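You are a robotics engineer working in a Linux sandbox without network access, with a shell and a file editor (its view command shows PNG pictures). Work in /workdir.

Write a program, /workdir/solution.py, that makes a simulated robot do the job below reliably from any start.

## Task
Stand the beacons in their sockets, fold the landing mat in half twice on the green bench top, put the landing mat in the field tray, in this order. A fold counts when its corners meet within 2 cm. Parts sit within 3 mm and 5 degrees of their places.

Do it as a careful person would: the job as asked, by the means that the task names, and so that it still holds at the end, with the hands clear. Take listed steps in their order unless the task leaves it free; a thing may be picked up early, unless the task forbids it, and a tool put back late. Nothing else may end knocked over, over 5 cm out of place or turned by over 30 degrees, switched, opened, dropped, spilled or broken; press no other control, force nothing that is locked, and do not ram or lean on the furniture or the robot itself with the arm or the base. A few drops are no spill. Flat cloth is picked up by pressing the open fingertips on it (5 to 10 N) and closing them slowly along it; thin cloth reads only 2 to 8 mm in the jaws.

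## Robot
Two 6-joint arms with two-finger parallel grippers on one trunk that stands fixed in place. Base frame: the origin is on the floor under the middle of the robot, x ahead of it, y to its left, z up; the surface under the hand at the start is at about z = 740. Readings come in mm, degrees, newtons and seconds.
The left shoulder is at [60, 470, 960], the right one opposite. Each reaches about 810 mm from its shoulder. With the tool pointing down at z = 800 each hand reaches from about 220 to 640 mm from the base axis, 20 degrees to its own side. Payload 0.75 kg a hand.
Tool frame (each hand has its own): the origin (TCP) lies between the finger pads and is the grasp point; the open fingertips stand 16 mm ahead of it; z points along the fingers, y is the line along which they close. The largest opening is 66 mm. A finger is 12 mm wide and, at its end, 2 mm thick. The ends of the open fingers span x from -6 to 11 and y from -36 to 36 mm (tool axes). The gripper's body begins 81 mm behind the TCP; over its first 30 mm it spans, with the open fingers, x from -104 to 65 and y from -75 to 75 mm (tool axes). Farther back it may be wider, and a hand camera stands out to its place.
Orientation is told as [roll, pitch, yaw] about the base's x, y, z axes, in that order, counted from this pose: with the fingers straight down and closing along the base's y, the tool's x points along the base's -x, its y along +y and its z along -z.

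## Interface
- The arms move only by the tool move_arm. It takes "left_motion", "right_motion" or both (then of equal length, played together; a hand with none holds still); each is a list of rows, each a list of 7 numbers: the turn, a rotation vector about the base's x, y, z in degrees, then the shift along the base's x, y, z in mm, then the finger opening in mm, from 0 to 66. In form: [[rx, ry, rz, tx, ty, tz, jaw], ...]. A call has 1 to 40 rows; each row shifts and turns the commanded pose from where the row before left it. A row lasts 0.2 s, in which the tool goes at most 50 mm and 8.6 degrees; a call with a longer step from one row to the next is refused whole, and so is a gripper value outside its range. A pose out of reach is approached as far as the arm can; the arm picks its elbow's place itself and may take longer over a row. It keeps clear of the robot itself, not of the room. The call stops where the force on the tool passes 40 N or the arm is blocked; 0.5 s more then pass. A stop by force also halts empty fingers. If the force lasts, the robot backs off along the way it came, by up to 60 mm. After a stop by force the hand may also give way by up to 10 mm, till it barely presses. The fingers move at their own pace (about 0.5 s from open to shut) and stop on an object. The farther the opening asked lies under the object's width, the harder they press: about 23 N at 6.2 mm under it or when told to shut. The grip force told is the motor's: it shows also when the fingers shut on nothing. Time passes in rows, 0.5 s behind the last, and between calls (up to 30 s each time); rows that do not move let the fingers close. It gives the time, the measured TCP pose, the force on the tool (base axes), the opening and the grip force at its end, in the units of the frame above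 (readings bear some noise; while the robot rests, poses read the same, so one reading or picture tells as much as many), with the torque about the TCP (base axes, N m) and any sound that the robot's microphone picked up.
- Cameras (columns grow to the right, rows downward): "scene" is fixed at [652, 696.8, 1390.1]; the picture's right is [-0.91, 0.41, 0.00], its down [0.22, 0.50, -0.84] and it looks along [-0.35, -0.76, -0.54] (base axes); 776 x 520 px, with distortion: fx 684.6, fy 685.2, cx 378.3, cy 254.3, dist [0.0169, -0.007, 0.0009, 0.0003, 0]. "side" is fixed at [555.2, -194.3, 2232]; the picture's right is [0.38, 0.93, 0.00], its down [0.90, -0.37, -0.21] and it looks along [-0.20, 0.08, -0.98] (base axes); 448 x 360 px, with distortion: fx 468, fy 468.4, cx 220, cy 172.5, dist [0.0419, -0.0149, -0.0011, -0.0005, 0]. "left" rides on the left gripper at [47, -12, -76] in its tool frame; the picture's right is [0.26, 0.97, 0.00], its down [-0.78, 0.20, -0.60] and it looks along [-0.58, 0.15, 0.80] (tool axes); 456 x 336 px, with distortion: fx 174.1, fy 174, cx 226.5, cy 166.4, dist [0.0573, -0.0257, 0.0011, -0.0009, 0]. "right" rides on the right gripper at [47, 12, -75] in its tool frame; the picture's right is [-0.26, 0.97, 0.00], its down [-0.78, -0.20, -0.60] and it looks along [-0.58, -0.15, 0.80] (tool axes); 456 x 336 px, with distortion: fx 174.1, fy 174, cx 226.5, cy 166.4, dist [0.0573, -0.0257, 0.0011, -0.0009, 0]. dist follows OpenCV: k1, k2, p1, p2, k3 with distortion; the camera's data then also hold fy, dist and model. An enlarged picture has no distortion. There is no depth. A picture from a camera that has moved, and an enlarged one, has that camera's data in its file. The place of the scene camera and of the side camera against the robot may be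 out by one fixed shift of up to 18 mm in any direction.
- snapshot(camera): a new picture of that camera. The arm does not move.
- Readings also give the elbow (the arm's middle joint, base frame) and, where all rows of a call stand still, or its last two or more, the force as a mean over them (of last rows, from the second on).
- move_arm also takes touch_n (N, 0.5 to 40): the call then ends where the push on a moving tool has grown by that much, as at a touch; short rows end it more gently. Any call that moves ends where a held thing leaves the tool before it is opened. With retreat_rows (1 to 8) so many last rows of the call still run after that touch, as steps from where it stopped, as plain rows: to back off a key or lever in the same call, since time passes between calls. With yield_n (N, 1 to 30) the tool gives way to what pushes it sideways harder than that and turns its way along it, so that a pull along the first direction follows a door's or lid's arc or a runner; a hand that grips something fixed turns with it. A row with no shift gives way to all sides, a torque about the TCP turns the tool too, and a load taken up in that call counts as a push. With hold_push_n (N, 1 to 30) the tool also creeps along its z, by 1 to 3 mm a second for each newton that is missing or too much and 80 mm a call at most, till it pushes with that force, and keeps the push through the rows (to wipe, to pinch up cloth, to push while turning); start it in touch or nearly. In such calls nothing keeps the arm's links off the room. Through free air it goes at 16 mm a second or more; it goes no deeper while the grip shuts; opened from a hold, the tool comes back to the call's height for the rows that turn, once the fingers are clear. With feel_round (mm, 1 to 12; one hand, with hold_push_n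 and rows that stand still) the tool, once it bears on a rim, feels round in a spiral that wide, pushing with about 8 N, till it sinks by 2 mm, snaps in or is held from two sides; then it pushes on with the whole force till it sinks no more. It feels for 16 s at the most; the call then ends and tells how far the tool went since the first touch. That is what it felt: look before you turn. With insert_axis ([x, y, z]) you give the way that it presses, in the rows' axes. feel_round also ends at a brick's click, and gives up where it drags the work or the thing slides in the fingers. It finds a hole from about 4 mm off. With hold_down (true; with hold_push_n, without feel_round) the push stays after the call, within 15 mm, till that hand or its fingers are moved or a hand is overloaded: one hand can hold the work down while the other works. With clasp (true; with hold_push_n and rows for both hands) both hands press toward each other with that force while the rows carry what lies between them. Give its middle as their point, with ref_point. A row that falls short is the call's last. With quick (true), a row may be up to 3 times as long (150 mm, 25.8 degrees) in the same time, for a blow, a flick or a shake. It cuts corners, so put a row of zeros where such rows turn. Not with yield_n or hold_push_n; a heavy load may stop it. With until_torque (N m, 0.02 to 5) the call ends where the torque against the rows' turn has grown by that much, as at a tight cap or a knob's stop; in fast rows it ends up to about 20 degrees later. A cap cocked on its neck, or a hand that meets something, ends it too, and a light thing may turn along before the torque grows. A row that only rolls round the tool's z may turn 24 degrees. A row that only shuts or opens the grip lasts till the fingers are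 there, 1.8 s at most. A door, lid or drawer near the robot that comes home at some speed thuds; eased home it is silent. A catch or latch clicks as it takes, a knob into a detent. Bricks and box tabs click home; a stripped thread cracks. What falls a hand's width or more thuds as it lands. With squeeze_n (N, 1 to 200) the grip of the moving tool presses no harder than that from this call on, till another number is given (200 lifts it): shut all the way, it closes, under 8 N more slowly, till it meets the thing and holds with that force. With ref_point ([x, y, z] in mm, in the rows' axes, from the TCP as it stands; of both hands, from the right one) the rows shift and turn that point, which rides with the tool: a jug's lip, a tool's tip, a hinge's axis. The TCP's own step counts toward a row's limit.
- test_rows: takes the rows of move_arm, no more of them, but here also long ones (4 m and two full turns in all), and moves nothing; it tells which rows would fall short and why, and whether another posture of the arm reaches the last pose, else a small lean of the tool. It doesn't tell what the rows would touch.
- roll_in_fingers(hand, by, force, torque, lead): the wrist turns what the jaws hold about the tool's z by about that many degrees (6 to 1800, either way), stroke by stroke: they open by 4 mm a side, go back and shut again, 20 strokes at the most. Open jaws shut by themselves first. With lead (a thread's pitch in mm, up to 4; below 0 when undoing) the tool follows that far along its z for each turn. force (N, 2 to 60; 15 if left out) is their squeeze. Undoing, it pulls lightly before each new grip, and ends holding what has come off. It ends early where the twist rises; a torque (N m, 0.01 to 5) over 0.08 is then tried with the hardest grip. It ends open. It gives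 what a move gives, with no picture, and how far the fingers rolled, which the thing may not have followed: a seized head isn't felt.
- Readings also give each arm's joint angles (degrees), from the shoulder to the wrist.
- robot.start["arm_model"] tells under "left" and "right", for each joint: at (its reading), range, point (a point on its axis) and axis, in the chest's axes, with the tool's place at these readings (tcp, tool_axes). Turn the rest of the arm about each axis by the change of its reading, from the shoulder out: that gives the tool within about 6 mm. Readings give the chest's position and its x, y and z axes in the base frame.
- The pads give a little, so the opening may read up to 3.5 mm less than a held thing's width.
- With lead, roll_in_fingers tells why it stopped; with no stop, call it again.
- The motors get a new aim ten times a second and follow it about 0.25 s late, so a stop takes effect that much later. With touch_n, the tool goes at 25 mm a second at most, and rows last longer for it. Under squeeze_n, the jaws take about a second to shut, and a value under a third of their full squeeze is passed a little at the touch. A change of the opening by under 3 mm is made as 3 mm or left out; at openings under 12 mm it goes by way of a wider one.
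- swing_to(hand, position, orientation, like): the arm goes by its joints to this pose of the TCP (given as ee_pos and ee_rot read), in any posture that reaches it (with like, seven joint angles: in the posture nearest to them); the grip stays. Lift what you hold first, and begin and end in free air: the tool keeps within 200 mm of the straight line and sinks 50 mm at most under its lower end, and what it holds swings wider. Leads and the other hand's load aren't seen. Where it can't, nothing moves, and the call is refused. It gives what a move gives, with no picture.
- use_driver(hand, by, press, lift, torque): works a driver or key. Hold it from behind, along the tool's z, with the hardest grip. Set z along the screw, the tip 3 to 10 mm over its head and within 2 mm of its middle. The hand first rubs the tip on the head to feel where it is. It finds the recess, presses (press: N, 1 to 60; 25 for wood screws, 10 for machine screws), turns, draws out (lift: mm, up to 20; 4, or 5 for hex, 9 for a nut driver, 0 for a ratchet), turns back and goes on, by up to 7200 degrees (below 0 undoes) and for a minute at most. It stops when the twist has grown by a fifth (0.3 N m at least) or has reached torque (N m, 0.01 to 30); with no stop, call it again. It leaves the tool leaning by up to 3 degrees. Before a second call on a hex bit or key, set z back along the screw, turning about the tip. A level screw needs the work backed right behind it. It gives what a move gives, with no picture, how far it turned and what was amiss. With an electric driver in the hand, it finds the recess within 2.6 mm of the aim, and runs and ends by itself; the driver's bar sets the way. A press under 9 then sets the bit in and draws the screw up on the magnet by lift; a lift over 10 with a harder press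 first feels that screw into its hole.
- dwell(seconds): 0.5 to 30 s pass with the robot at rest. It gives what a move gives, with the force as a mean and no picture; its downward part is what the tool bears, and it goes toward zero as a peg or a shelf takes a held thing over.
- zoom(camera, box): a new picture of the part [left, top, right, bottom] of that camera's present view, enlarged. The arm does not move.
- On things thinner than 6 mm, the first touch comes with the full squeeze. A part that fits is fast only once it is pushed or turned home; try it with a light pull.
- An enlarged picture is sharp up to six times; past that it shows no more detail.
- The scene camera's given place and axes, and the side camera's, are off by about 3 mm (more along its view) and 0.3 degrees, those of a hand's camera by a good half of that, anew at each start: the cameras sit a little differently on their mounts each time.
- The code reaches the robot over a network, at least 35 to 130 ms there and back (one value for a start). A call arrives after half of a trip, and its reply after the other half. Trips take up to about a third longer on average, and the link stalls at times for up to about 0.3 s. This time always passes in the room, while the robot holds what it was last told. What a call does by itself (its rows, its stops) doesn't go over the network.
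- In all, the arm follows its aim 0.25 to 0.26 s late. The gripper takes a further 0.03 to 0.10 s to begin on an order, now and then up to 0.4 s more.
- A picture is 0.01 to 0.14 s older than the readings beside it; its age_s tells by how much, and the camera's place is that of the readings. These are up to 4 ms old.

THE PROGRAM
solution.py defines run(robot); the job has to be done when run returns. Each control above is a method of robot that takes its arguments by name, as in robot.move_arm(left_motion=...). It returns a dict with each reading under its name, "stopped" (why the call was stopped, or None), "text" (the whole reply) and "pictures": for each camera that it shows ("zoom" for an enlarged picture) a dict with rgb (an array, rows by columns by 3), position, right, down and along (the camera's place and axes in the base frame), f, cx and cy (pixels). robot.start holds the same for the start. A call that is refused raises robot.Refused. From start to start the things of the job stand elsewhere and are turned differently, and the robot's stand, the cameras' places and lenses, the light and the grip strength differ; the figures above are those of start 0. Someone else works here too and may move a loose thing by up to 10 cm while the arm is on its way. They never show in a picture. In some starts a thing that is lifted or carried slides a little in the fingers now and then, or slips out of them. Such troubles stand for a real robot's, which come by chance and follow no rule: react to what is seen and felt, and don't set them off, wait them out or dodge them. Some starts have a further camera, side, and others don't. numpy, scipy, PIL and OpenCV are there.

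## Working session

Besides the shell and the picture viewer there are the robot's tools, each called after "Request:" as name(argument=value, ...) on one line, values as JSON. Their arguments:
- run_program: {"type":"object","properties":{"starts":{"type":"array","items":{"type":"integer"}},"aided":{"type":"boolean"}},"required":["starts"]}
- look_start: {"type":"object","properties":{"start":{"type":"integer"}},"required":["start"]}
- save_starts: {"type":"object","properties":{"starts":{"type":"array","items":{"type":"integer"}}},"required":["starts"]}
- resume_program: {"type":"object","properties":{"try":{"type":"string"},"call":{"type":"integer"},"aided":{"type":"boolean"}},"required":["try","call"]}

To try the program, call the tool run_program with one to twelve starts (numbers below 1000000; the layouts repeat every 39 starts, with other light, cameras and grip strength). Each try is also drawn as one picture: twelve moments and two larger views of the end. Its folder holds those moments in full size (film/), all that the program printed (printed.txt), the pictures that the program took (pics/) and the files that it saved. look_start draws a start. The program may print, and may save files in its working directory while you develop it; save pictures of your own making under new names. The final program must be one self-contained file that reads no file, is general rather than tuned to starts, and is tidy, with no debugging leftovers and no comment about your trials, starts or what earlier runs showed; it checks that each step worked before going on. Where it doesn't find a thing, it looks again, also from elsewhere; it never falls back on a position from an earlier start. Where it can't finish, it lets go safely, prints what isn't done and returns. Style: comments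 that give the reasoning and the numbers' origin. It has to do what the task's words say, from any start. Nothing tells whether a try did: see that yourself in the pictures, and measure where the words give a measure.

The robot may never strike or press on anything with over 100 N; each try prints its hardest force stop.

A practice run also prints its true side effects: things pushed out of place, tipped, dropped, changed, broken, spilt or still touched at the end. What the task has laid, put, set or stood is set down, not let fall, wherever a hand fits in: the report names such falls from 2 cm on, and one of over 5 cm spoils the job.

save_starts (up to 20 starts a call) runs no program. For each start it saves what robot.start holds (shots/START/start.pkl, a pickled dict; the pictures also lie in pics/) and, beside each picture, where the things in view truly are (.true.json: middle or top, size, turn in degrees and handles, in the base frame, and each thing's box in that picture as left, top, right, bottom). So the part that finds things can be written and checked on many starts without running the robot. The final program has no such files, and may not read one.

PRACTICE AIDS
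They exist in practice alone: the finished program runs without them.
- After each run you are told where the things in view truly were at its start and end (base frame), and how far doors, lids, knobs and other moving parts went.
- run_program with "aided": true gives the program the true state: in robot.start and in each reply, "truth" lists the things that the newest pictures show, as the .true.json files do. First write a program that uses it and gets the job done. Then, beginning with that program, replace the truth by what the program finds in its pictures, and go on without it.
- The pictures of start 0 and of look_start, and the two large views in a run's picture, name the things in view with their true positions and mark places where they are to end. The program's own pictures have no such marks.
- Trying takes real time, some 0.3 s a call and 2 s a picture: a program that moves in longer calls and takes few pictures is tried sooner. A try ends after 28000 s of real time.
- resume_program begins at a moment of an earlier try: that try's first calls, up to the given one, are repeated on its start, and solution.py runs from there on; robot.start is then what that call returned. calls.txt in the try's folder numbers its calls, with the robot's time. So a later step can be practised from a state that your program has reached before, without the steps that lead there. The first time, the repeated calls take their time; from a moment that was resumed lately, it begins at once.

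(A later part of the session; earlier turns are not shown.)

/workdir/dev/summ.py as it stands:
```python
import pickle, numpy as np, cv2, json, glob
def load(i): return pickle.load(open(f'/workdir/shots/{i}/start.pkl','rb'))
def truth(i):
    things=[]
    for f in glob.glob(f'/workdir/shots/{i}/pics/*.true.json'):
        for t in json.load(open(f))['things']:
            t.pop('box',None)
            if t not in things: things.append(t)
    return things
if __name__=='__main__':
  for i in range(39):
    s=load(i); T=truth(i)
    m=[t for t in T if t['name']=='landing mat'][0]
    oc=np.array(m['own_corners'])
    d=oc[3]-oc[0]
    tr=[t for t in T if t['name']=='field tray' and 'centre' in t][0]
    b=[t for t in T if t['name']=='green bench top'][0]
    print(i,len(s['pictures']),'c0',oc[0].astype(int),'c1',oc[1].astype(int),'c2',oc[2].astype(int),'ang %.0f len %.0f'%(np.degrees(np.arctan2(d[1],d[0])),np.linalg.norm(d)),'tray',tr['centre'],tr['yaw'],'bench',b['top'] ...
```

```bash
cd /workdir; cat > dev/camerr.py <<'E'
import sys; sys.path.insert(0,'/workdir/dev')
from summ import *
import os
def proj(p,X):
    X=np.atleast_2d(X)-p['position']
    x=X@p['right']/(X@p['along']); y=X@p['down']/(X@p['along'])
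    k1,k2,p1,p2,k3=p.get('dist',[0]*5)
    r=x*x+y*y; g=1+k1*r+k2*r*r+k3*r**3
    xd=x*g+2*p1*x*y+p2*(r+2*x*x); yd=y*g+p1*(r+2*y*y)+2*p2*x*y
    return np.c_[xd*p['f']+p['cx'],yd*p.get('fy',p['f'])+p['cy']]
def ray(p,uv):
    K=np.array([[p['f'],0,p['cx']],[0,p.get('fy',p['f']),p['cy']],[0,0,1]])
    n=cv2.undistortPoints(np.array(uv,float).reshape(-1,1,2),K,np.array(p.get('dist',[0]*5),float)).reshape(-1,2)
    return n[:,:1]*p['right']+n[:,1:]*p['down']+p['along']
def plane(p,uv,z):
    d=ray(p,uv); return p['position']+d*((z-p['position'][2])/d[:,2:])
if __name__=='__main__':
  for i in sorted(int(d) for d in os.listdir('/workdir/shots')):
    s=load(i); out=[]
    for c in s['pictures']:
        p=s['pictures'][c]
        e=[]
        for t in json.load(open(f'/workdir/shots/{i}/pics/000_{c}.true.json'))['things']:
            if t['name']=='landing beacon' and 'box' in t:
                b=t['box']; uv=[(b[0]+b[2])/2-.5,(b[1]+b[3])/2-.5]
                if min(b)<2: continue
                e.append((plane(p,uv,769)[0]-t['centre'])[:2])
        if e: out.append('%s %s'%(c,np.median(e,0).round(0)))
    if i>30 or i<8: print(i,'side' in s['pictures'],out)
E
python3 dev/camerr.py
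```

```text
0 True ['scene [-10.   3.]', 'right [  4. -22.]', 'left [ -8. -15.]', 'side [-2.  2.]']
1 True ['scene [3. 1.]', 'right [26. -0.]', 'left [-18.   6.]', 'side [-2. -3.]']
2 True ['scene [ 3. -9.]', 'right [9. 6.]', 'left [-12.  -8.]', 'side [ 2. -1.]']
3 True ['scene [-3. -6.]', 'right [-11. -17.]', 'left [ -4. -17.]', 'side [-1. -6.]']
4 True ['scene [ 2. -8.]', 'right [14.  4.]', 'left [15.  9.]', 'side [ 0. -6.]']
5 True ['scene [9. 2.]', 'right [  6. -12.]', 'left [5. 9.]', 'side [ 1. -6.]']
6 True ['scene [ 1. 10.]', 'right [-5. -3.]', 'left [-43.   4.]', 'side [-7.  1.]']
7 True ['scene [3. 2.]', 'right [-5.  4.]', 'left [-33.  -3.]', 'side [-0. -1.]']
31 True ['scene [-5. -2.]', 'right [-18.   1.]', 'side [-4.  2.]']
32 True ['scene [ 4. -5.]', 'right [ -1. -11.]', 'left [-10. -11.]', 'side [4. 2.]']
33 True ['scene [ -4. -12.]', 'right [-4.  2.]', 'left [-2. 37.]', 'side [ 4. -4.]']
34 True ['scene [-1.  7.]', 'right [-4.  8.]', 'side [-1.  3.]']
35 True ['scene [ 4. -7.]', 'right [  3. -16.]', 'left [20.  2.]', 'side [ 7. -8.]']
36 True ['scene [ 9. 11.]', 'right [-13.   6.]', 'side [6. 2.]']
37 True ['scene [-11.   2.]', 'right [ -5. -11.]', 'left [-16.  11.]', 'side [-7.  0.]']
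38 True ['scene [-14.  -8.]', 'right [  1. -18.]', 'side [-3. -3.]']
39 True ['scene [-8. -1.]', 'right [  7. -19.]', 'left [-10. -12.]', 'side [-1. -4.]']
40 True ['scene [-3.  1.]', 'right [ 13. -18.]', 'left [-24.  11.]', 'side [ 6. -4.]']
41 True ['scene [1. 5.]', 'right [14.  1.]', 'left [-7. -9.]', 'side [0. 4.]']
42 True ['scene [ 1. -3.]', 'right [-11. -20.]', 'left [ -6. -21.]', 'side [1. 0.]']
78 True ['scene [ -6. -14.]', 'right [  4. -24.]', 'left [-16.  -9.]', 'side [-1.  1.]']
79 True ['scene [-3. -0.]', 'right [12. -7.]', 'left [-15.   5.]', 'side [-8.  1.]']
80 True ['scene [ 5. 15.]', 'right [4. 5.]', 'left [-21.  -8.]', 'side [3. 3.]']
117 True ['scene [-0. -2.]', 'right [  0. -22.]', 'left [-24.  -8.]', 'side [-5. 10.]']
118 True ['scene [15.  5.]', 'right [ 19. -16.]', 'left [-23.   8.]', 'side [3. 4.]']
1000 True ['scene [ 4. -4.]', 'right [ 2. 24.]', 'left [17. 11.]', 'side [-5. -7.]']
1001 True ['scene [ -2. -17.]', 'right [  3. -15.]', 'left [ 3. -4.]', 'side [-5.  4.]']
4242 True ['scene [-2. -7.]', 'right [ 12. -12.]', 'side [-2.  3.]']
5003 True ['scene [-11.   1.]', 'right [-1. 10.]', 'left [-3. -3.]', 'side [-8. -2.]']
31337 True ['scene [ 4. -6.]', 'right [21. 19.]', 'left [-22. -14.]', 'side [-3. -2.]']
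77777 True ['scene [-8. -7.]', 'right [ 3. 10.]', 'left [ 1. -3.]', 'side [-3.  6.]']
123456 True ['scene [-0. -7.]', 'right [-6. -2.]', 'left [-58.   3.]', 'side [ 8. -2.]']
271828 True ['scene [1. 3.]', 'right [ -7. -11.]', 'left [-12.  17.]', 'side [-3.  5.]']
500000 True ['scene [5. 1.]', 'right [14. 15.]', 'left [-13.  13.]', 'side [ 1. -3.]']
654321 True ['scene [-2. -2.]', 'right [-7. -7.]', 'left [-26.  -9.]', 'side [-4.  4.]']
999999 True ['scene [-10.  -7.]', 'right [  0. -16.]', 'left [ -3. -11.]', 'side [-9. -1.]']
```

```bash
cd /workdir; cat > solution.py <<'E'
import numpy as np, pickle, time
from scipy.spatial.transform import Rotation as Rot
def proj(p,X):
    X=np.atleast_2d(X)-p['position']
    x=X@p['right']/(X@p['along']); y=X@p['down']/(X@p['along'])
    return np.c_[x*p['f']+p['cx'],y*p.get('fy',p['f'])+p['cy']]
def show(r,tag):
    print(tag, r['clock'], r['stopped'], [ (h, r[h+'_ee_pos'], r[h+'_ee_rot'], r[h+'_force'], r[h+'_opening']) for h in ('left','right')], list(r['pictures']))
def run(robot):
    s=robot.start
    show(s,'start')
    r=robot.move_arm(left_motion=[[0,0,0,0,40,0,66]]*10,right_motion=[[0,0,0,0,-30,0,66]]*10); show(r,'a'); print(r['text'])
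    r=robot.move_arm(left_motion=[[0,0,0,0,0,0,66]]*2); show(r,'still')
    r=robot.move_arm(left_motion=[[0,0,0,0,0,0,66]]*2); show(r,'still')
    r=robot.move_arm(left_motion=[[0,0,0,0,0,1,66]]*2); show(r,'up2')
    r=robot.move_arm(left_motion=[[0,0,0,0,0,1,66]]*2); show(r,'up2')
    r=robot.move_arm(left_motion=[[0,0,0,0,0,1,66]]*2); show(r,'up2')
    r=robot.move_arm(left_motion=[[0,0,0,0,40,0,66]]*6); show(r,'left')
    for cam in ('scene','side'):
        p=s['pictures'][cam]
        for X,w in (([290,-445,750],130),([463,-194,770],50),([440,200,750],260)):
            c=proj(p,np.array(X,float))[0]; d=np.linalg.norm(p['position']-X); h=w*p['f']/d
            H,W=p['rgb'].shape[:2]
            box=[max(0,c[0]-h),max(0,c[1]-h),min(W,c[0]+h),min(H,c[1]+h)]
            t=time.time()
            r=robot.zoom(camera=cam,box=[int(b) for b in box]); z=r['pictures']['zoom']
            print(cam,box,r['clock'],time.time()-t,{k:(v if k!='rgb' else v.shape) for k,v in z.items()})
    print(r['text'])
    r=robot.test_rows(right_motion=[[0,0,0,200,600,-280,66]]); print(r)
E
```

```text
(no output)
```

Request:
run_program(starts=[0])

```text
start 0: the program crashed; ended at 9 s after 8 calls; force stops 0; side effects: none; picture: runs/004_start0/film.png
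truly, at the start (base frame, mm): landing beacon middle [463.0, -194.0, 769.0], turned 178.0 degrees; landing beacon middle [345.0, -174.0, 769.0], turned -137.0 degrees; landing beacon middle [533.0, -145.0, 769.0], turned -57.0 degrees; landing mat middle [437.0, 200.0, 746.0], its own corners [[235.0, 317.0, 740.0], [302.0, -12.0, 751.0], [563.0, 222.0, 741.0], [589.0, 385.0, 740.0]], 82% lying open; green bench top top [548.0, -120.0, 740.0], turned -90.0 degrees; field tray top [426.0, -445.0, 744.0], turned -90.0 degrees; field tray middle [399.0, -445.0, 754.0], turned -90.0 degrees
truly, at the end (base frame, mm): landing beacon middle [463.0, -194.0, 769.0], turned 178.0 degrees; landing beacon middle [345.0, -174.0, 769.0], turned -137.0 degrees; landing beacon middle [533.0, -145.0, 769.0], turned -57.0 degrees; landing mat middle [437.0, 200.0, 746.0], its own corners [[235.0, 317.0, 740.0], [302.0, -12.0, 751.0], [563.0, 222.0, 741.0], [589.0, 385.0, 740.0]], 82% lying open; green bench top top [548.0, -120.0, 740.0], turned -90.0 degrees; field tray top [426.0, -445.0, 744.0], turned -90.0 degrees; field tray middle [399.0, -445.0, 754.0], turned -90.0 degrees; pencil middle [735.0, 734.0, 829.0], turned -25.0 degrees; pen middle [740.0, 704.0, 815.0], turned 33.0 degrees
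[-0.3, 0.5, 0.1], [-0.4, 0.0, -0.8], 66.0)] ['scene', 'right', 'left', 'side']
a 2.6 None [('left', [354.0, 418.1, 1016.9], [-0.4, 1.4, -0.1], [8.1, -1.5, 1.7], 66.0), ('right', [389.6, -621.8, 1054.8], [0.4, 0.3, 0.1], [-7.6, 4.1, -5.2], 66.0)] []
clock: 2.6
left_ee_pos: [354.0, 418.1, 1016.9]
left_ee_rot: [-0.4, 1.4, -0.1]
left_force: [8.1, -1.5, 1.7]
left_torque: [0.03, 0.19, -0.01]
left_opening: 66.0
left_finger_force: 0.0
left_joint angles: [9.6, -9.9, 0.0, 109.3, 0.6, 81.9, 9.3]
left_elbow: [67.0, 469.0, 1266.0]
right_ee_pos: [389.6, -621.8, 1054.8]
right_ee_rot: [0.4, 0.3, 0.1]
right_force: [-7.6, 4.1, -5.2]
right_torque: [0.01, -0.22, -0.02]
right_opening: 66.0
right_finger_force: 0.1
right_joint angles: [-24.9, 0.9, 0.0, 89.9, 0.2, 89.6, -25.1]
right_elbow: [118.0, -496.8, 1259.2]
left joints allow a turn about the tool's z of: [180.0, -160.0]
right joints allow a turn about the tool's z of: [200.0, -150.0]
chest position: [0.1, -0.2, 959.9]
chest axes: [[1.0, 0.0, 0.0], [0.0, 1.0, 0.0], [0.0, 0.0, 1.0]]
still 3.5 None [('left', [353.7, 419.2, 1017.0], [-0.4, 1.4, 0.0], [8.3, -2.1, 2.0], 66.0), ('right', [389.8, -622.8, 1055.0], [0.4, 0.2, 0.1], [-7.2, 3.6, -3.5], 66.0)] []
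still 4.5 None [('left', [353.6, 419.2, 1016.9], [-0.4, 1.4, 0.0], [7.8, -1.4, 2.5], 66.0), ('right', [389.9, -622.9, 1055.2], [0.4, 0.2, 0.1], [-6.8, 4.1, -4.7], 66.0)] []
up2 5.4 None [('left', [353.4, 420.2, 1017.0], [-0.4, 1.4, 0.0], [1.9, -0.6, -3.5], 66.0), ('right', [390.0, -623.1, 1055.4], [0.4, 0.2, 0.1], [-6.5, 3.0, -3.4], 66.0)] []
up2 6.4 None [('left', [352.5, 420.7, 1017.4], [-0.3, 1.7, 0.0], [0.4, 0.0, -4.7], 66.0), ('right', [390.1, -623.2, 1055.5], [0.3, 0.2, 0.1], [-6.2, 3.1, -3.9], 66.0)] []
up2 7.4 None [('left', [353.1, 420.5, 1019.8], [-0.3, 1.6, 0.0], [0.2, -0.3, -4.8], 66.0), ('right', [390.1, -623.3, 1055.6], [0.3, 0.2, 0.1], [-7.0, 3.0, -3.0], 66.0)] []
left 9.1 None [('left', [352.0, 656.7, 1027.1], [-1.1, 0.0, -0.1], [-6.0, -3.7, -3.0], 66.0), ('right', [390.3, -623.4, 1055.8], [0.3, 0.1, 0.1], [-5.7, 4.2, -3.3], 66.0)] []
Traceback (most recent call last):
  File "solution.py", line 27, in run
    print(cam,box,r['clock'],time.time()-t,{k:(v if k!='rgb' else v.shape) for k,v in z.items()})
                  ~^^^^^^^^^
KeyError: 'clock'
```

Request:
run_program(starts=[0])

```text
start 0: the program ran to its end; ended at 5 s after 9 calls; force stops 0; side effects: none; picture: runs/005_start0/film.png
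truly, at the start (base frame, mm): landing beacon middle [463.0, -194.0, 769.0], turned 178.0 degrees; landing beacon middle [345.0, -174.0, 769.0], turned -137.0 degrees; landing beacon middle [533.0, -145.0, 769.0], turned -57.0 degrees; landing mat middle [437.0, 200.0, 746.0], its own corners [[235.0, 317.0, 740.0], [302.0, -12.0, 751.0], [563.0, 222.0, 741.0], [589.0, 385.0, 740.0]], 82% lying open; green bench top top [548.0, -120.0, 740.0], turned -90.0 degrees; field tray top [426.0, -445.0, 744.0], turned -90.0 degrees; field tray middle [399.0, -445.0, 754.0], turned -90.0 degrees
truly, at the end (base frame, mm): landing beacon middle [463.0, -194.0, 769.0], turned 178.0 degrees; landing beacon middle [345.0, -174.0, 769.0], turned -137.0 degrees; landing beacon middle [533.0, -145.0, 769.0], turned -57.0 degrees; landing mat middle [437.0, 200.0, 746.0], its own corners [[235.0, 317.0, 740.0], [302.0, -12.0, 751.0], [563.0, 222.0, 741.0], [589.0, 385.0, 740.0]], 82% lying open; green bench top top [548.0, -120.0, 740.0], turned -90.0 degrees; field tray top [426.0, -445.0, 744.0], turned -90.0 degrees; field tray middle [399.0, -445.0, 754.0], turned -90.0 degrees; pencil middle [735.0, 734.0, 829.0], turned -25.0 degrees; pen middle [740.0, 704.0, 815.0], turned 33.0 degrees
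': 672.8, 'cy': 484.9, 'age_s': 0.059, 'rgb': (519, 776, 3)}
scene [np.float64(224.1104451916571), np.float64(246.39714701571216), np.float64(286.2500887665428), np.float64(308.53679059059783)] 0.7944004535675049 {'position': array([ 652. ,  696.8, 1390.1]), 'right': array([-0.9111,  0.4121,  0.    ]), 'down': array([ 0.2241,  0.4955, -0.8392]), 'along': array([-0.3458, -0.7646, -0.5439]), 'f': 5736.5, 'cx': 1420.7, 'cy': 69.9, 'age_s': 0.042, 'rgb': (519, 776, 3)}
scene [np.float64(155.88727223744107), np.float64(249.99348484515187), np.float64(580.929320037388), 520] 0.8159351348876953 {'position': array([ 652. ,  696.8, 1390.1]), 'right': array([-0.9111,  0.4121,  0.    ]), 'down': array([ 0.2241,  0.4955, -0.8392]), 'along': array([-0.3458, -0.7646, -0.5439]), 'f': 1251.9, 'cx': 407.7, 'cy': 34.2, 'age_s': 0.092, 'rgb': (519, 776, 3)}
side [np.float64(75.07882479215169), np.float64(186.55589988948086), np.float64(154.8025031195839), np.float64(266.279578216913)] 0.3879122734069824 {'position': array([ 555.2, -194.3, 2232. ]), 'right': array([0.3772, 0.9261, 0.    ]), 'down': array([ 0.9046, -0.3684, -0.2145]), 'along': array([-0.1986,  0.0809, -0.9767]), 'f': 2103.4, 'cx': 696.4, 'cy': -60.7, 'age_s': 0.049, 'rgb': (358, 448, 3)}
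side [np.float64(192.86237223832845), np.float64(231.04310152979522), np.float64(224.80984927867), np.float64(262.99057857013673)] 0.38974642753601074 {'position': array([ 555.2, -194.3, 2232. ]), 'right': array([0.3772, 0.9261, 0.    ]), 'down': array([ 0.9046, -0.3684, -0.2145]), 'along': array([-0.1986,  0.0809, -0.9767]), 'f': 5427.8, 'cx': 362.5, 'cy': -677.9, 'age_s': 0.042, 'rgb': (358, 448, 3)}
side [np.float64(241.10066628028608), np.float64(114.7109726114707), np.float64(399.344728814165), np.float64(272.9550351453496)] 0.4503467082977295 {'position': array([ 555.2, -194.3, 2232. ]), 'right': array([0.3772, 0.9261, 0.    ]), 'down': array([ 0.9046, -0.3684, -0.2145]), 'along': array([-0.1986,  0.0809, -0.9767]), 'f': 1064.1, 'cx': -2.4, 'cy': 132.5, 'age_s': 0.092, 'rgb': (358, 448, 3)}
2.27 times; it has an f, cx and cy of its own
{'stopped': None, 'text': 'right hand would fall short: row 1 (row 1: joint 2 at its end (1 is at the shoulder); short by 118.0 mm and 0.0 degrees; no clear posture reaches the last pose from here)', 'right hand would fall short': 'row 1 (row 1: joint 2 at its end (1 is at the shoulder); short by 118.0 mm and 0.0 degrees; no clear posture reaches the last pose from here)', 'pictures': {}}
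```

```bash
cd /workdir; ls runs/005_start0/pics runs/005_start0/film; cat > dev/m.py <<'E'
#!/usr/bin/env python3
"""m.py out.png ncols width files..."""
import sys, cv2, numpy as np, os
out,nc,w=sys.argv[1],int(sys.argv[2]),int(sys.argv[3]); fs=sys.argv[4:]
ims=[]
for f in fs:
    im=cv2.imread(f); h=int(im.shape[0]*w/im.shape[1]); im=cv2.resize(im,(w,h),interpolation=cv2.INTER_AREA if w<im.shape[1] else cv2.INTER_CUBIC)
    lab=os.path.basename(f)[:-4]
    if len(set(os.path.dirname(x) for x in fs))>1: lab=f.split('/')[-3 if '/pics/' in f or '/film/' in f else -2]+' '+lab
    cv2.putText(im,lab,(3,14),0,0.45,(0,255,255),1); ims.append(im)
H=max(i.shape[0] for i in ims)
ims=[np.pad(i,((0,H-i.shape[0]),(0,0),(0,0))) for i in ims]
while len(ims)%nc: ims.append(np.zeros_like(ims[0]))
cv2.imwrite(out,np.vstack([np.hstack(ims[r:r+nc]) for r in range(0,len(ims),nc)]))
E
chmod +x dev/m.py; dev/m.py view/a.png 2 700 runs/005_start0/pics/*zoom*.png
```

```text
runs/005_start0/film:
00_0s.png
01_0s.png
02_0s.png
03_0s.png
04_0s.png
05_0s.png
06_5s.png
07_5s.png
08_5s.png
09_5s.png
10_5s.png
11_5s.png

runs/005_start0/pics:
000_left.json
000_left.png
000_right.json
000_right.png
000_scene.json
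000_scene.png
000_side.json
000_side.png
003_zoom.json
003_zoom.png
004_zoom.json
004_zoom.png
005_zoom.json
005_zoom.png
006_zoom.json
006_zoom.png
007_zoom.json
007_zoom.png
008_zoom.json
008_zoom.png
```

View /workdir/view/a.png

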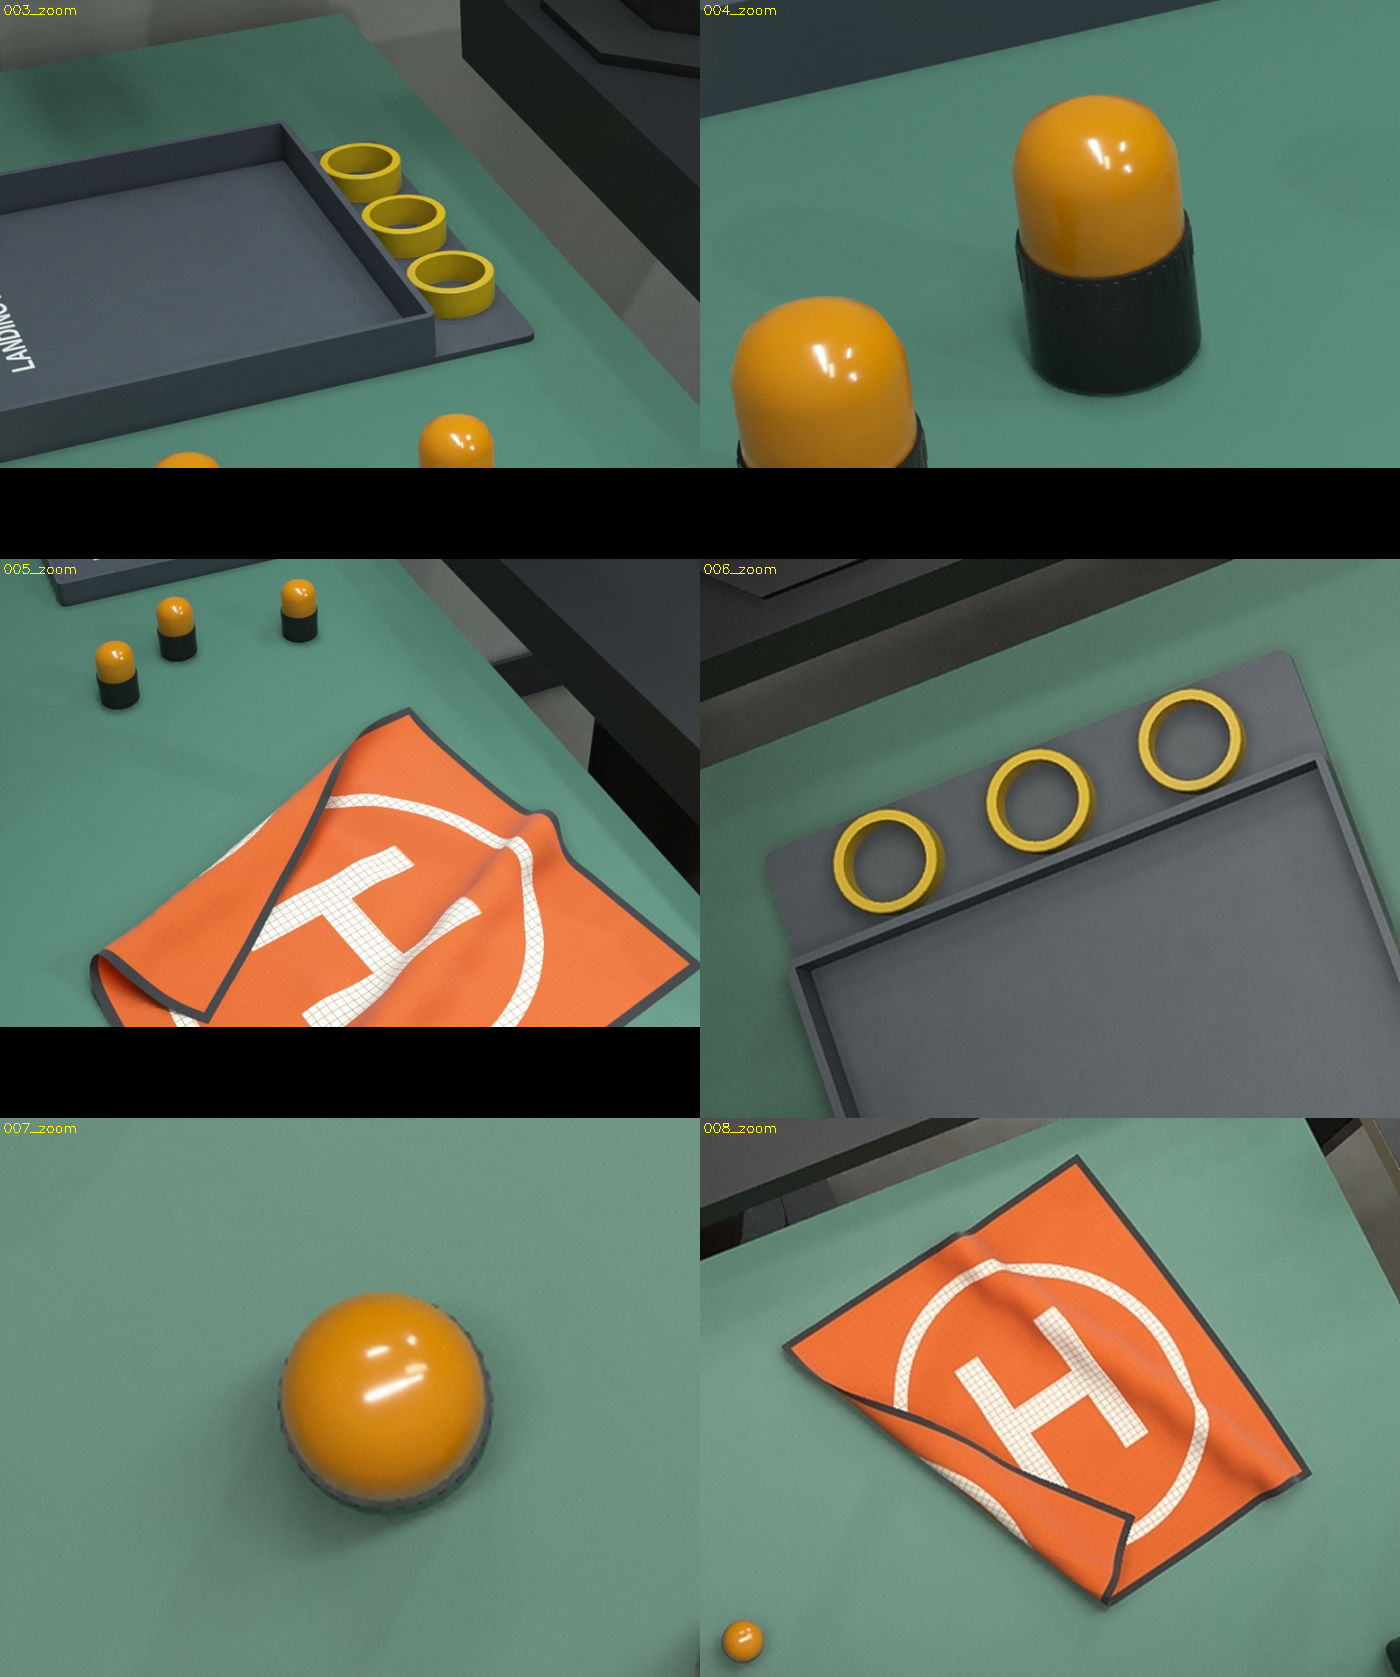

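```bash
cd /workdir; cat > dev/cam.py <<'E'
import numpy as np, cv2, json, pickle
def loadpic(f):
    p=json.load(open(f[:-4]+'.json'))
    for k in ('position','right','down','along','dist'):
        if k in p: p[k]=np.array(p[k],float)
    p['rgb']=cv2.imread(f)[...,::-1].copy(); return p
from camerr import proj, ray, plane
def tri(obs):
    A=np.zeros((3,3)); b=np.zeros(3)
    for p,uv in obs:
        d=ray(p,uv)[0]; d/=np.linalg.norm(d); M=np.eye(3)-np.outer(d,d); A+=M; b+=M@p['position']
    return np.linalg.solve(A,b)
E
python3 - <<'E'
import sys; sys.path.insert(0,'/workdir/dev')
from cam import *
p=loadpic('/workdir/runs/005_start0/pics/006_zoom.png'); q=loadpic('/workdir/runs/005_start0/pics/003_zoom.png')
s=448/700
for uv,uq in (((188,862-559),(362,160)),((338,801-559),(404,212)),((490,741-559),(451,269))):
    print(tri([(p,np.array(uv)*s),(q,np.array(uq)*776/700)]))
print('rim corner',tri([(p,np.array((90,965-559))*s),(q,np.array((285,122))*776/700)]), tri([(p,np.array((620,754-559))*s),(q,np.array((435,317))*776/700)]))
hsv=cv2.cvtColor(p['rgb'],cv2.COLOR_RGB2HSV)
m=((hsv[...,0]>15)&(hsv[...,0]<35)&(hsv[...,1]>100)&(hsv[...,2]>160)).astype(np.uint8)
cs,h=cv2.findContours(m,cv2.RETR_CCOMP,cv2.CHAIN_APPROX_NONE)
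for c in cs:
    if len(c)>50:
        P=plane(p,c[:,0],762)[:,:2]; print(cv2.fitEllipse(P.astype(np.float32)))
# ring height from scene zoom: front top to front bottom
for z in (758,760,762,764):
    X=plane(q,np.array([455,293])*776/700,z)[0]; X[2]=744; print(z,proj(q,X)*700/776)
# stand
from summ import load
a=load(5)['pictures']['scene']; b=load(3)['pictures']['scene']; c=load(2)['pictures']['scene']
k=776/520
print(tri([(a,np.array([1286-1040,433-350])*k),(b,np.array([198,420-350])*k),(c,np.array([1343-1040,103])*k)]))
E
```

```text
[ 266.17890092 -511.80212726  760.52184065]
[ 266.40927704 -440.63951954  761.28924817]
[ 266.92195465 -368.13920863  762.33828889]
rim corner [ 294.15703114 -565.36208624  766.62800943] [ 295.61515156 -315.65467013  767.87338836]
((271.7918395996094, -514.1079711914062), (44.809818267822266, 45.10490798950195), 9.634453773498535)
((271.8192138671875, -514.239013671875), (37.54169464111328, 37.834232330322266), 105.98292541503906)
((271.8628845214844, -441.95770263671875), (44.90687561035156, 45.204017639160156), 4.8573832511901855)
((271.92333984375, -442.08935546875), (37.60520553588867, 37.72655487060547), 79.42127227783203)
((271.9212951660156, -369.8229064941406), (44.929222106933594, 45.32207489013672), 172.44015502929688)
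((271.9405212402344, -369.9802551269531), (37.62972640991211, 37.69873809814453), 86.32394409179688)
758 [[455.82866254 316.46338588]]
760 [[455.95958856 319.8458255 ]]
762 [[456.09111947 323.24389242]]
764 [[456.22325948 326.6576952 ]]
[ 170.9475242  -617.35529917  844.17509733]
```

```bash
cd /workdir; cat > dev/base0.py <<'E'
import numpy as np, pickle, time, cv2
from scipy.spatial.transform import Rotation as Rot
R0=np.diag([-1.,1,-1])
SH={'left':np.array([60,470,960.]),'right':np.array([60,-470,960.])}
def proj(p,X):
    X=np.atleast_2d(X)-p['position']
    x=X@p['right']/(X@p['along']); y=X@p['down']/(X@p['along'])
    return np.c_[x*p['f']+p['cx'],y*p.get('fy',p['f'])+p['cy']]
def ori(yaw=0,tilt=0):
    "tilt>0: fingers point toward the hand's forward (base +x at yaw 0)"
    return Rot.from_euler('yz',[-tilt,yaw],degrees=True).as_matrix()@R0
class B:
    def __init__(s,robot):
        s.robot=robot; s.r=robot.start; s.pics=dict(robot.start['pictures']); s.jaw={h:66. if s.r[h+'_opening']>60 else 0. for h in SH}
        if 'scene' not in s.pics: s.pics['scene']=robot.snapshot(camera='scene')['pictures']['scene']
        if 'side' not in s.pics: s.pics['side']=robot.snapshot(camera='side')['pictures']['side']
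        if 'clock' not in s.r: s.r=robot.dwell(seconds=0.5); s.jaw={h:66. if s.r[h+'_opening']>30 else 0. for h in SH}
    def pos(s,h): return np.array(s.r[h+'_ee_pos'],float)
    def rot(s,h): return Rot.from_euler('xyz',s.r[h+'_ee_rot'],degrees=True).as_matrix()@R0
    def show(s,tag):
        r=s.r
        print('%-8s t=%.0f'%(tag,r['clock']), r['stopped'] or '', *['%s %s %s F%s o%.1f g%.0f |'%(h[0], np.round(r[h+'_ee_pos']).astype(int), np.round(r[h+'_ee_rot']).astype(int), np.round(r[h+'_force']).astype(int), r[h+'_opening'], r[h+'_finger_force']) for h in SH])
    def path(s,paths,step=30,turn=7,tag='',**kw):
        "paths: hand -> list of (pos,R or None,jaw or None)"
        n=len(next(iter(paths.values()))); cur={h:(s.pos(h),s.rot(h),s.jaw[h]) for h in paths}; rows={h:[] for h in paths}
        for k in range(n):
            seg={}
            for h in paths:
                p,R,j=paths[h][k]; p0,Ra,j0=cur[h]
                p=p0 if p is None else np.array(p,float); R=Ra if R is None else R; j=j0 if j is None else j
                seg[h]=(p-p0,Rot.from_matrix(R@Ra.T).as_rotvec(degrees=True),j); cur[h]=(p,R,j)
            m=max(1,*[int(np.ceil(max(np.linalg.norm(d)/step,np.linalg.norm(w)/turn))) for d,w,j in seg.values()])
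            for h,(d,w,j) in seg.items(): rows[h]+=[[*map(float,w/m),*map(float,d/m),float(j)]]*m
        for h in paths: s.jaw[h]=cur[h][2]
        N=len(rows[h])
        for i in range(0,N,40):
            s.r=s.robot.move_arm(**{h+'_motion':rows[h][i:i+40] for h in rows},**kw)
            if s.r['stopped']: break
        s.show(tag)
    def go(s,h,p,R=None,jaw=None,**kw): s.path({h:[(p,R,jaw)]},**kw)
    def rows(s,tag='',left=None,right=None,**kw):
        if left: kw['left_motion']=left; s.jaw['left']=left[-1][6]
        if right: kw['right_motion']=right; s.jaw['right']=right[-1][6]
        s.r=s.robot.move_arm(**kw); s.show(tag)
    def zoom(s,cam,X,w):
        p=s.pics[cam]; X=np.array(X,float)
        c=proj(p,X)[0]; d=(X-p['position'])@p['along']; h=w*p['f']/d; H,W=p['rgb'].shape[:2]
        hw=h*W/H; hw=min(hw,W/2); h=min(h,H/2); c=np.clip(c,[hw,h],[W-hw,H-h])
        r=s.robot.zoom(camera=cam,box=[int(c[0]-hw),int(c[1]-h),int(c[0]+hw),int(c[1]+h)]); s.t=r.get('truth'); return r['pictures']['zoom']
    def snap(s,cam):
        r=s.robot.snapshot(camera=cam); s.t=r.get('truth'); return r['pictures'][cam]
    def mat(s,t=None):
        t=t or s.t
        t=t['things'] if isinstance(t,dict) else t
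        m=[x for x in t if x['name']=='landing mat']
        if m: print('   MAT',np.array(m[0]['own_corners']).astype(int).tolist(),m[0]['top_z'],m[0]['lies_open'], m[0]['centre']); return np.array(m[0]['own_corners'])
    def pinch(s,h,p,R,op=40,push=7,n=10):
        p=np.array(p,float)
        s.go(h,p+[0,0,50],R,op,tag='above'); s.go(h,p+[0,0,28],R,op,tag='above')
        s.rows('touch',**{h:[[0,0,0,0,0,-3,op]]*12},touch_n=6)
        s.rows('push',**{h:[[0,0,0,0,0,0,op]]*3+[[0,0,0,0,0,0,op*(1-(i+1)/n)] for i in range(n)]+[[0,0,0,0,0,0,0]]*2},hold_push_n=push)
def unit(v): v=np.array(v,float); return v/np.linalg.norm(v)
E
cat > dev/e1.py <<'E'
def run(robot):
    b=B(robot); c=b.mat(robot.start['truth'])
    u=unit(c[3]-c[0]); v=np.array([-u[1],u[0],0]); yaw=np.degrees(np.arctan2(u[1],u[0]))
    pL=c[0]+u*22-v*35; pR=c[1]+u*22+v*35; pL[2]=pR[2]=756
    b.path({'left':[(pL+[0,0,120],ori(yaw),50)],'right':[(pR+[0,0,120],ori(yaw),50)]},tag='over')
    b.snap('left'); b.snap('right')
    b.pinch('left',pL,ori(yaw),50); b.snap('left'); b.zoom('scene',pL,80)
    b.pinch('right',pR,ori(yaw),50); b.snap('right'); b.zoom('scene',pR,80); b.mat()
    b.path({'left':[(pL+[0,0,60],None,None)],'right':[(pR+[0,0,60],None,None)]},tag='lift',step=15)
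    b.snap('left'); b.snap('right'); b.snap('scene'); b.mat()
    b.path({'left':[([400,200,1000],ori(0),None),([400,145,1160],ori(0),None)],'right':[([400,-85,1000],ori(0),None),([400,-145,1160],ori(0),None)]},tag='hang',step=20)
    b.snap('left'); b.snap('right'); b.snap('scene'); b.mat(); b.snap('side')
E
cat dev/base0.py dev/e1.py > solution.py
```

```text
(no output)
```

Request:
run_program(starts=[0], aided=true)

```text
start 0: the program ran to its end; ended at 30 s after 24 calls; force stops 0; side effects: none; picture: runs/006_start0/film.png
truly, at the start (base frame, mm): landing beacon middle [463.0, -194.0, 769.0], turned 178.0 degrees; landing beacon middle [345.0, -174.0, 769.0], turned -137.0 degrees; landing beacon middle [533.0, -145.0, 769.0], turned -57.0 degrees; landing mat middle [437.0, 200.0, 746.0], its own corners [[235.0, 317.0, 740.0], [302.0, -12.0, 751.0], [563.0, 222.0, 741.0], [589.0, 385.0, 740.0]], 82% lying open; green bench top top [548.0, -120.0, 740.0], turned -90.0 degrees; field tray top [426.0, -445.0, 744.0], turned -90.0 degrees; field tray middle [399.0, -445.0, 754.0], turned -90.0 degrees
truly, at the end (base frame, mm): landing beacon middle [463.0, -194.0, 769.0], turned 178.0 degrees; landing beacon middle [345.0, -174.0, 769.0], turned -137.0 degrees; landing beacon middle [533.0, -145.0, 769.0], turned -57.0 degrees; landing mat middle [432.0, 200.0, 744.0], its own corners [[231.0, 310.0, 740.0], [295.0, 15.0, 746.0], [571.0, 212.0, 741.0], [578.0, 398.0, 740.0]], 82% lying open; green bench top top [548.0, -120.0, 740.0], turned -90.0 degrees; field tray top [426.0, -445.0, 744.0], turned -90.0 degrees
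   MAT [[235, 317, 740], [302, -12, 751], [563, 222, 741], [589, 385, 740]] 774.0 0.82 [437.0, 200.0, 746.0]
over     t=3  l [260 286 881] [ 0  0 11] F[ 5 -6 -2] o50.1 g0 | r [316  22 875] [-1  0 11] F[ -7 -14  -2] o50.1 g0 |
above    t=5  l [265 288 814] [-1 -1 11] F[ 2 -2  4] o50.1 g0 | r [316  23 875] [ 0  0 11] F[ -6 -15  -1] o50.1 g0 |
above    t=6  l [263 288 783] [ 0  0 11] F[0 0 3] o50.1 g0 | r [316  23 875] [ 0  0 11] F[ -6 -14  -2] o50.1 g0 |
touch    t=8 stopped in row 11 (left hand): the force on the tool changed by as much as was asked; the commanded pose now lies on the row's line, as far along as the tool got l [264 288 758] [ 0  0 11] F[ 1 -1  3] o50.2 g1 | r [316  24 875] [ 0  0 11] F[0 2 0] o50.1 g0 |
push     t=13  l [264 287 757] [ 0  0 11] F[ 1  0 11] o0.0 g16 | r [316  24 875] [ 0  0 11] F[1 0 0] o50.1 g0 |
above    t=14  l [264 287 757] [ 0  0 11] F[ 2  0 10] o0.0 g17 | r [319  28 818] [ 1 -1 11] F[1 2 3] o50.1 g0 |
above    t=15  l [264 287 757] [ 0  0 11] F[ 2 -1 10] o0.0 g17 | r [317  26 782] [ 0  0 11] F[-2 -4  2] o50.1 g0 |
touch    t=18 stopped in row 12 (right hand): the force on the tool changed by as much as was asked; the commanded pose now lies on the row's line, as far along as the tool got l [264 287 757] [ 0  0 11] F[-2  1  3] o0.0 g17 | r [317  26 753] [ 0  0 11] F[-4 -7  1] o50.1 g0 |
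push     t=24  l [264 287 758] [ 0  0 11] F[-2  1  0] o0.0 g17 | r [321  32 752] [ 1 -1 11] F[-1 -3 11] o0.0 g18 |
   MAT [[235, 315, 740], [299, 22, 740], [559, 220, 741], [582, 403, 740]] 776.0 0.82 [434.0, 205.0, 744.0]
lift     t=26  l [259 291 808] [ 1  1 11] F[-1  0 -8] o0.0 g17 | r [314  20 784] [-1  0 11] F[ 6 13 -3] o0.0 g18 |
   MAT [[231, 310, 740], [295, 15, 746], [571, 212, 741], [578, 398, 740]] 773.0 0.82 [432.0, 200.0, 744.0]
hang     t=30  l [ 407  157 1112] [-1 -1  0] F[-9  9 -8] o0.0 g17 | r [ 402 -115 1122] [ 2 -2  0] F[-2 -2  0] o0.0 g18 |
   MAT [[231, 310, 740], [295, 15, 746], [571, 212, 741], [578, 398, 740]] 773.0 0.82 [432.0, 200.0, 744.0]
```

```bash
cd /workdir; d=$(ls -d runs/* | tail -1); cat $d/printed.txt; dev/m.py view/a.png 4 400 $(ls $d/pics/*.png | grep -v 000_)
```

```text
   MAT [[235, 317, 740], [302, -12, 751], [563, 222, 741], [589, 385, 740]] 774.0 0.82 [437.0, 200.0, 746.0]
over     t=3  l [260 286 881] [ 0  0 11] F[ 5 -6 -2] o50.1 g0 | r [316  22 875] [-1  0 11] F[ -7 -14  -2] o50.1 g0 |
above    t=5  l [265 288 814] [-1 -1 11] F[ 2 -2  4] o50.1 g0 | r [316  23 875] [ 0  0 11] F[ -6 -15  -1] o50.1 g0 |
above    t=6  l [263 288 783] [ 0  0 11] F[0 0 3] o50.1 g0 | r [316  23 875] [ 0  0 11] F[ -6 -14  -2] o50.1 g0 |
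touch    t=8 stopped in row 11 (left hand): the force on the tool changed by as much as was asked; the commanded pose now lies on the row's line, as far along as the tool got l [264 288 758] [ 0  0 11] F[ 1 -1  3] o50.2 g1 | r [316  24 875] [ 0  0 11] F[0 2 0] o50.1 g0 |
push     t=13  l [264 287 757] [ 0  0 11] F[ 1  0 11] o0.0 g16 | r [316  24 875] [ 0  0 11] F[1 0 0] o50.1 g0 |
above    t=14  l [264 287 757] [ 0  0 11] F[ 2  0 10] o0.0 g17 | r [319  28 818] [ 1 -1 11] F[1 2 3] o50.1 g0 |
above    t=15  l [264 287 757] [ 0  0 11] F[ 2 -1 10] o0.0 g17 | r [317  26 782] [ 0  0 11] F[-2 -4  2] o50.1 g0 |
touch    t=18 stopped in row 12 (right hand): the force on the tool changed by as much as was asked; the commanded pose now lies on the row's line, as far along as the tool got l [264 287 757] [ 0  0 11] F[-2  1  3] o0.0 g17 | r [317  26 753] [ 0  0 11] F[-4 -7  1] o50.1 g0 |
push     t=24  l [264 287 758] [ 0  0 11] F[-2  1  0] o0.0 g17 | r [321  32 752] [ 1 -1 11] F[-1 -3 11] o0.0 g18 |
   MAT [[235, 315, 740], [299, 22, 740], [559, 220, 741], [582, 403, 740]] 776.0 0.82 [434.0, 205.0, 744.0]
lift     t=26  l [259 291 808] [ 1  1 11] F[-1  0 -8] o0.0 g17 | r [314  20 784] [-1  0 11] F[ 6 13 -3] o0.0 g18 |
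   MAT [[231, 310, 740], [295, 15, 746], [571, 212, 741], [578, 398, 740]] 773.0 0.82 [432.0, 200.0, 744.0]
hang     t=30  l [ 407  157 1112] [-1 -1  0] F[-9  9 -8] o0.0 g17 | r [ 402 -115 1122] [ 2 -2  0] F[-2 -2  0] o0.0 g18 |
   MAT [[231, 310, 740], [295, 15, 746], [571, 212, 741], [578, 398, 740]] 773.0 0.82 [432.0, 200.0, 744.0]
```

View /workdir/view/a.png

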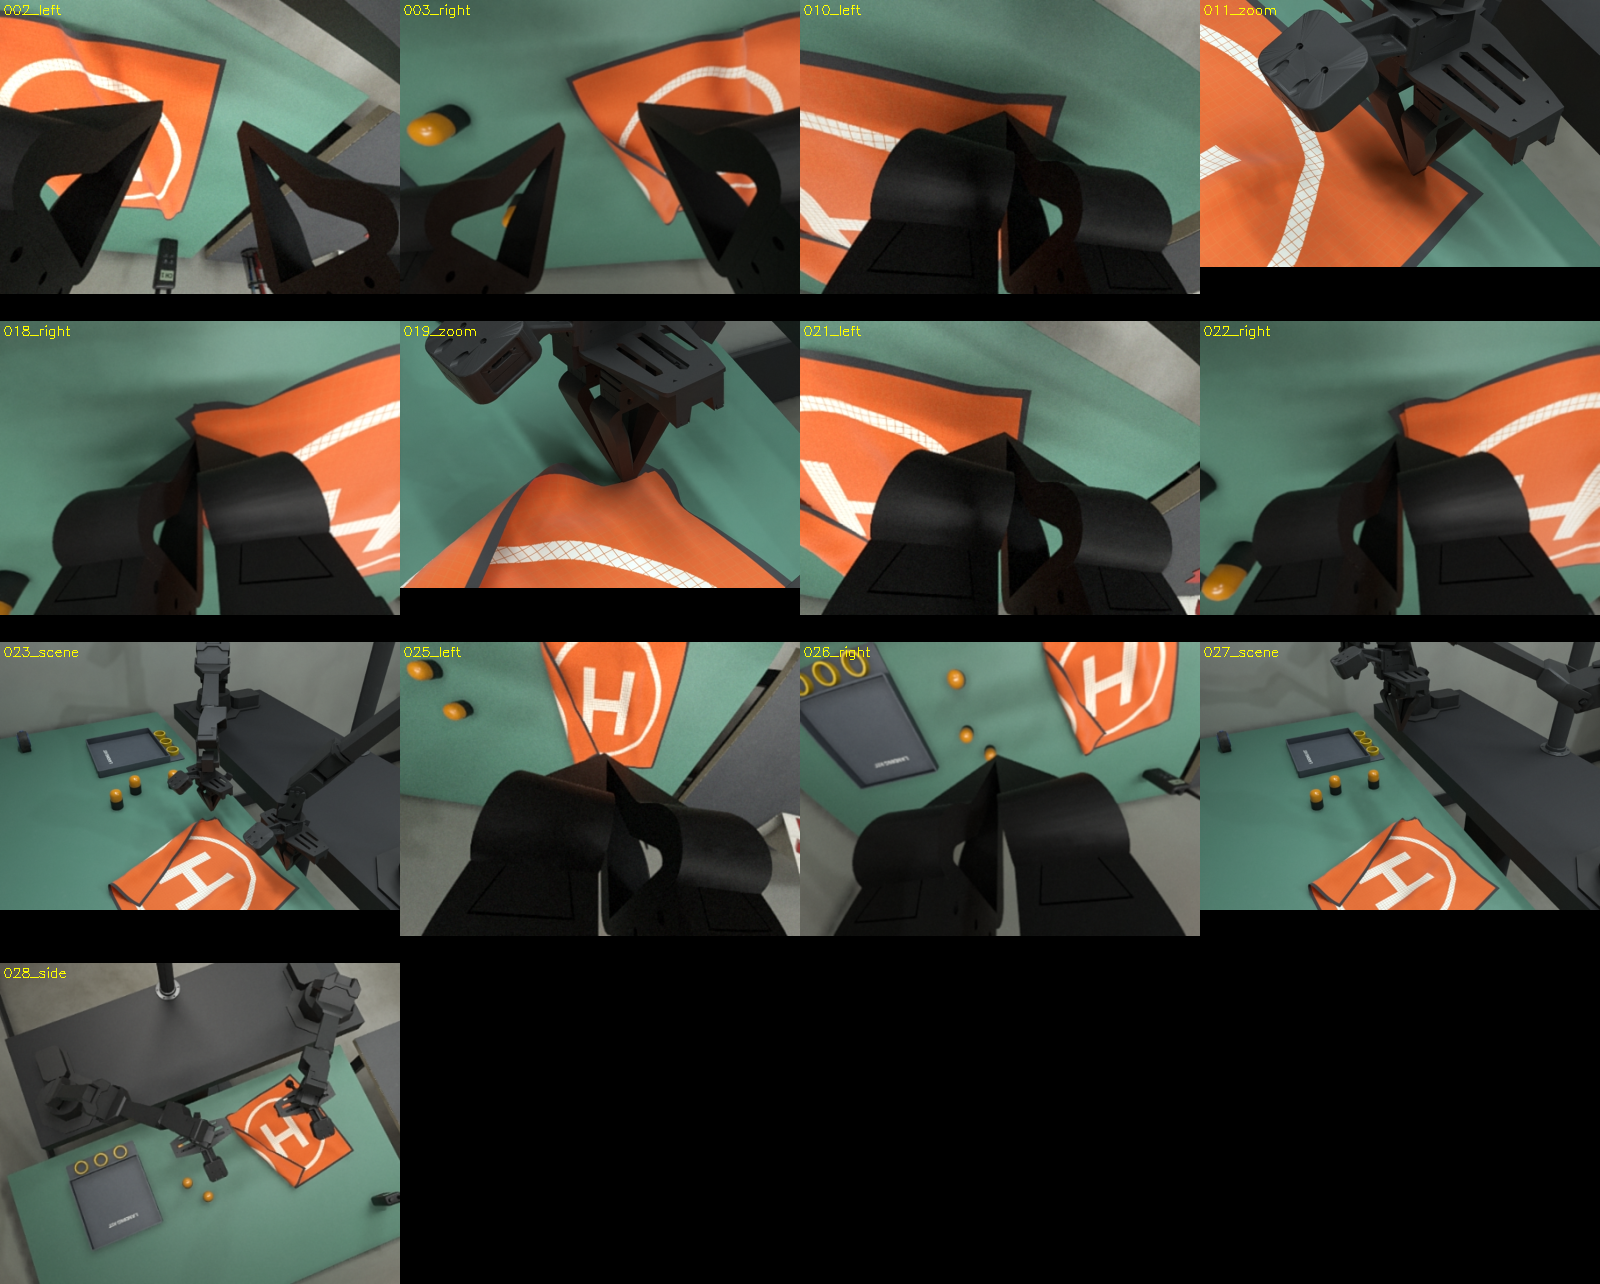

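```bash
cd /workdir; python3 - <<'E'
import sys; sys.path.insert(0,'/workdir/dev')
from cam import *
from scipy.optimize import least_squares
from scipy.spatial.transform import Rotation as Rot
def fit(p,uv,X):
    def f(a):
        R=Rot.from_rotvec(a[:3],degrees=True).as_matrix(); q=dict(p,position=p['position']+a[3:],right=R@p['right'],down=R@p['down'],along=R@p['along'])
        return np.r_[(proj(q,np.array(X,float))-uv).ravel(),a[3:]/5]
    r=least_squares(f,np.zeros(6)); print(r.x.round(1),r.fun.round(1))
k=456/400
fit(loadpic('runs/006_start0/pics/002_left.png'),np.array([(226,60),(181,212),(369,97),(62,27)])*k,[(235,317,740),(589,385,740),(208,520,740),(262,180,768)][:4])
fit(loadpic('runs/006_start0/pics/002_left.png'),np.array([(226,60),(181,212),(369,97)])*k,[(235,317,740),(589,385,740),(208,520,740)])
fit(loadpic('runs/006_start0/pics/003_right.png'),np.array([(166,78),(268,223),(32,129)])*k,[(302,-12,751),(626,161,756),(345,-174,784)])
E
dev/m.py view/a.png 2 776 runs/006_start0/pics/011_zoom.png runs/006_start0/pics/019_zoom.png
```

```text
[  4.5  -3.3  -3.6  -2.5   1.6 -29. ] [-0.8 -3.1  1.3  0.6 -0.9  1.7  0.7  0.6 -0.5  0.3 -5.8]
[  1.8  -2.4  -3.8  -0.9   6.9 -15. ] [-0.2 -2.3  3.5  0.3 -1.3  2.2 -0.2  1.4 -3. ]
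[ 0.5  2.1 -0.1  0.3  3.  -0.5] [ 0.3 -1.4 -1.   0.6  0.4  1.1  0.1  0.6 -0.1]
```

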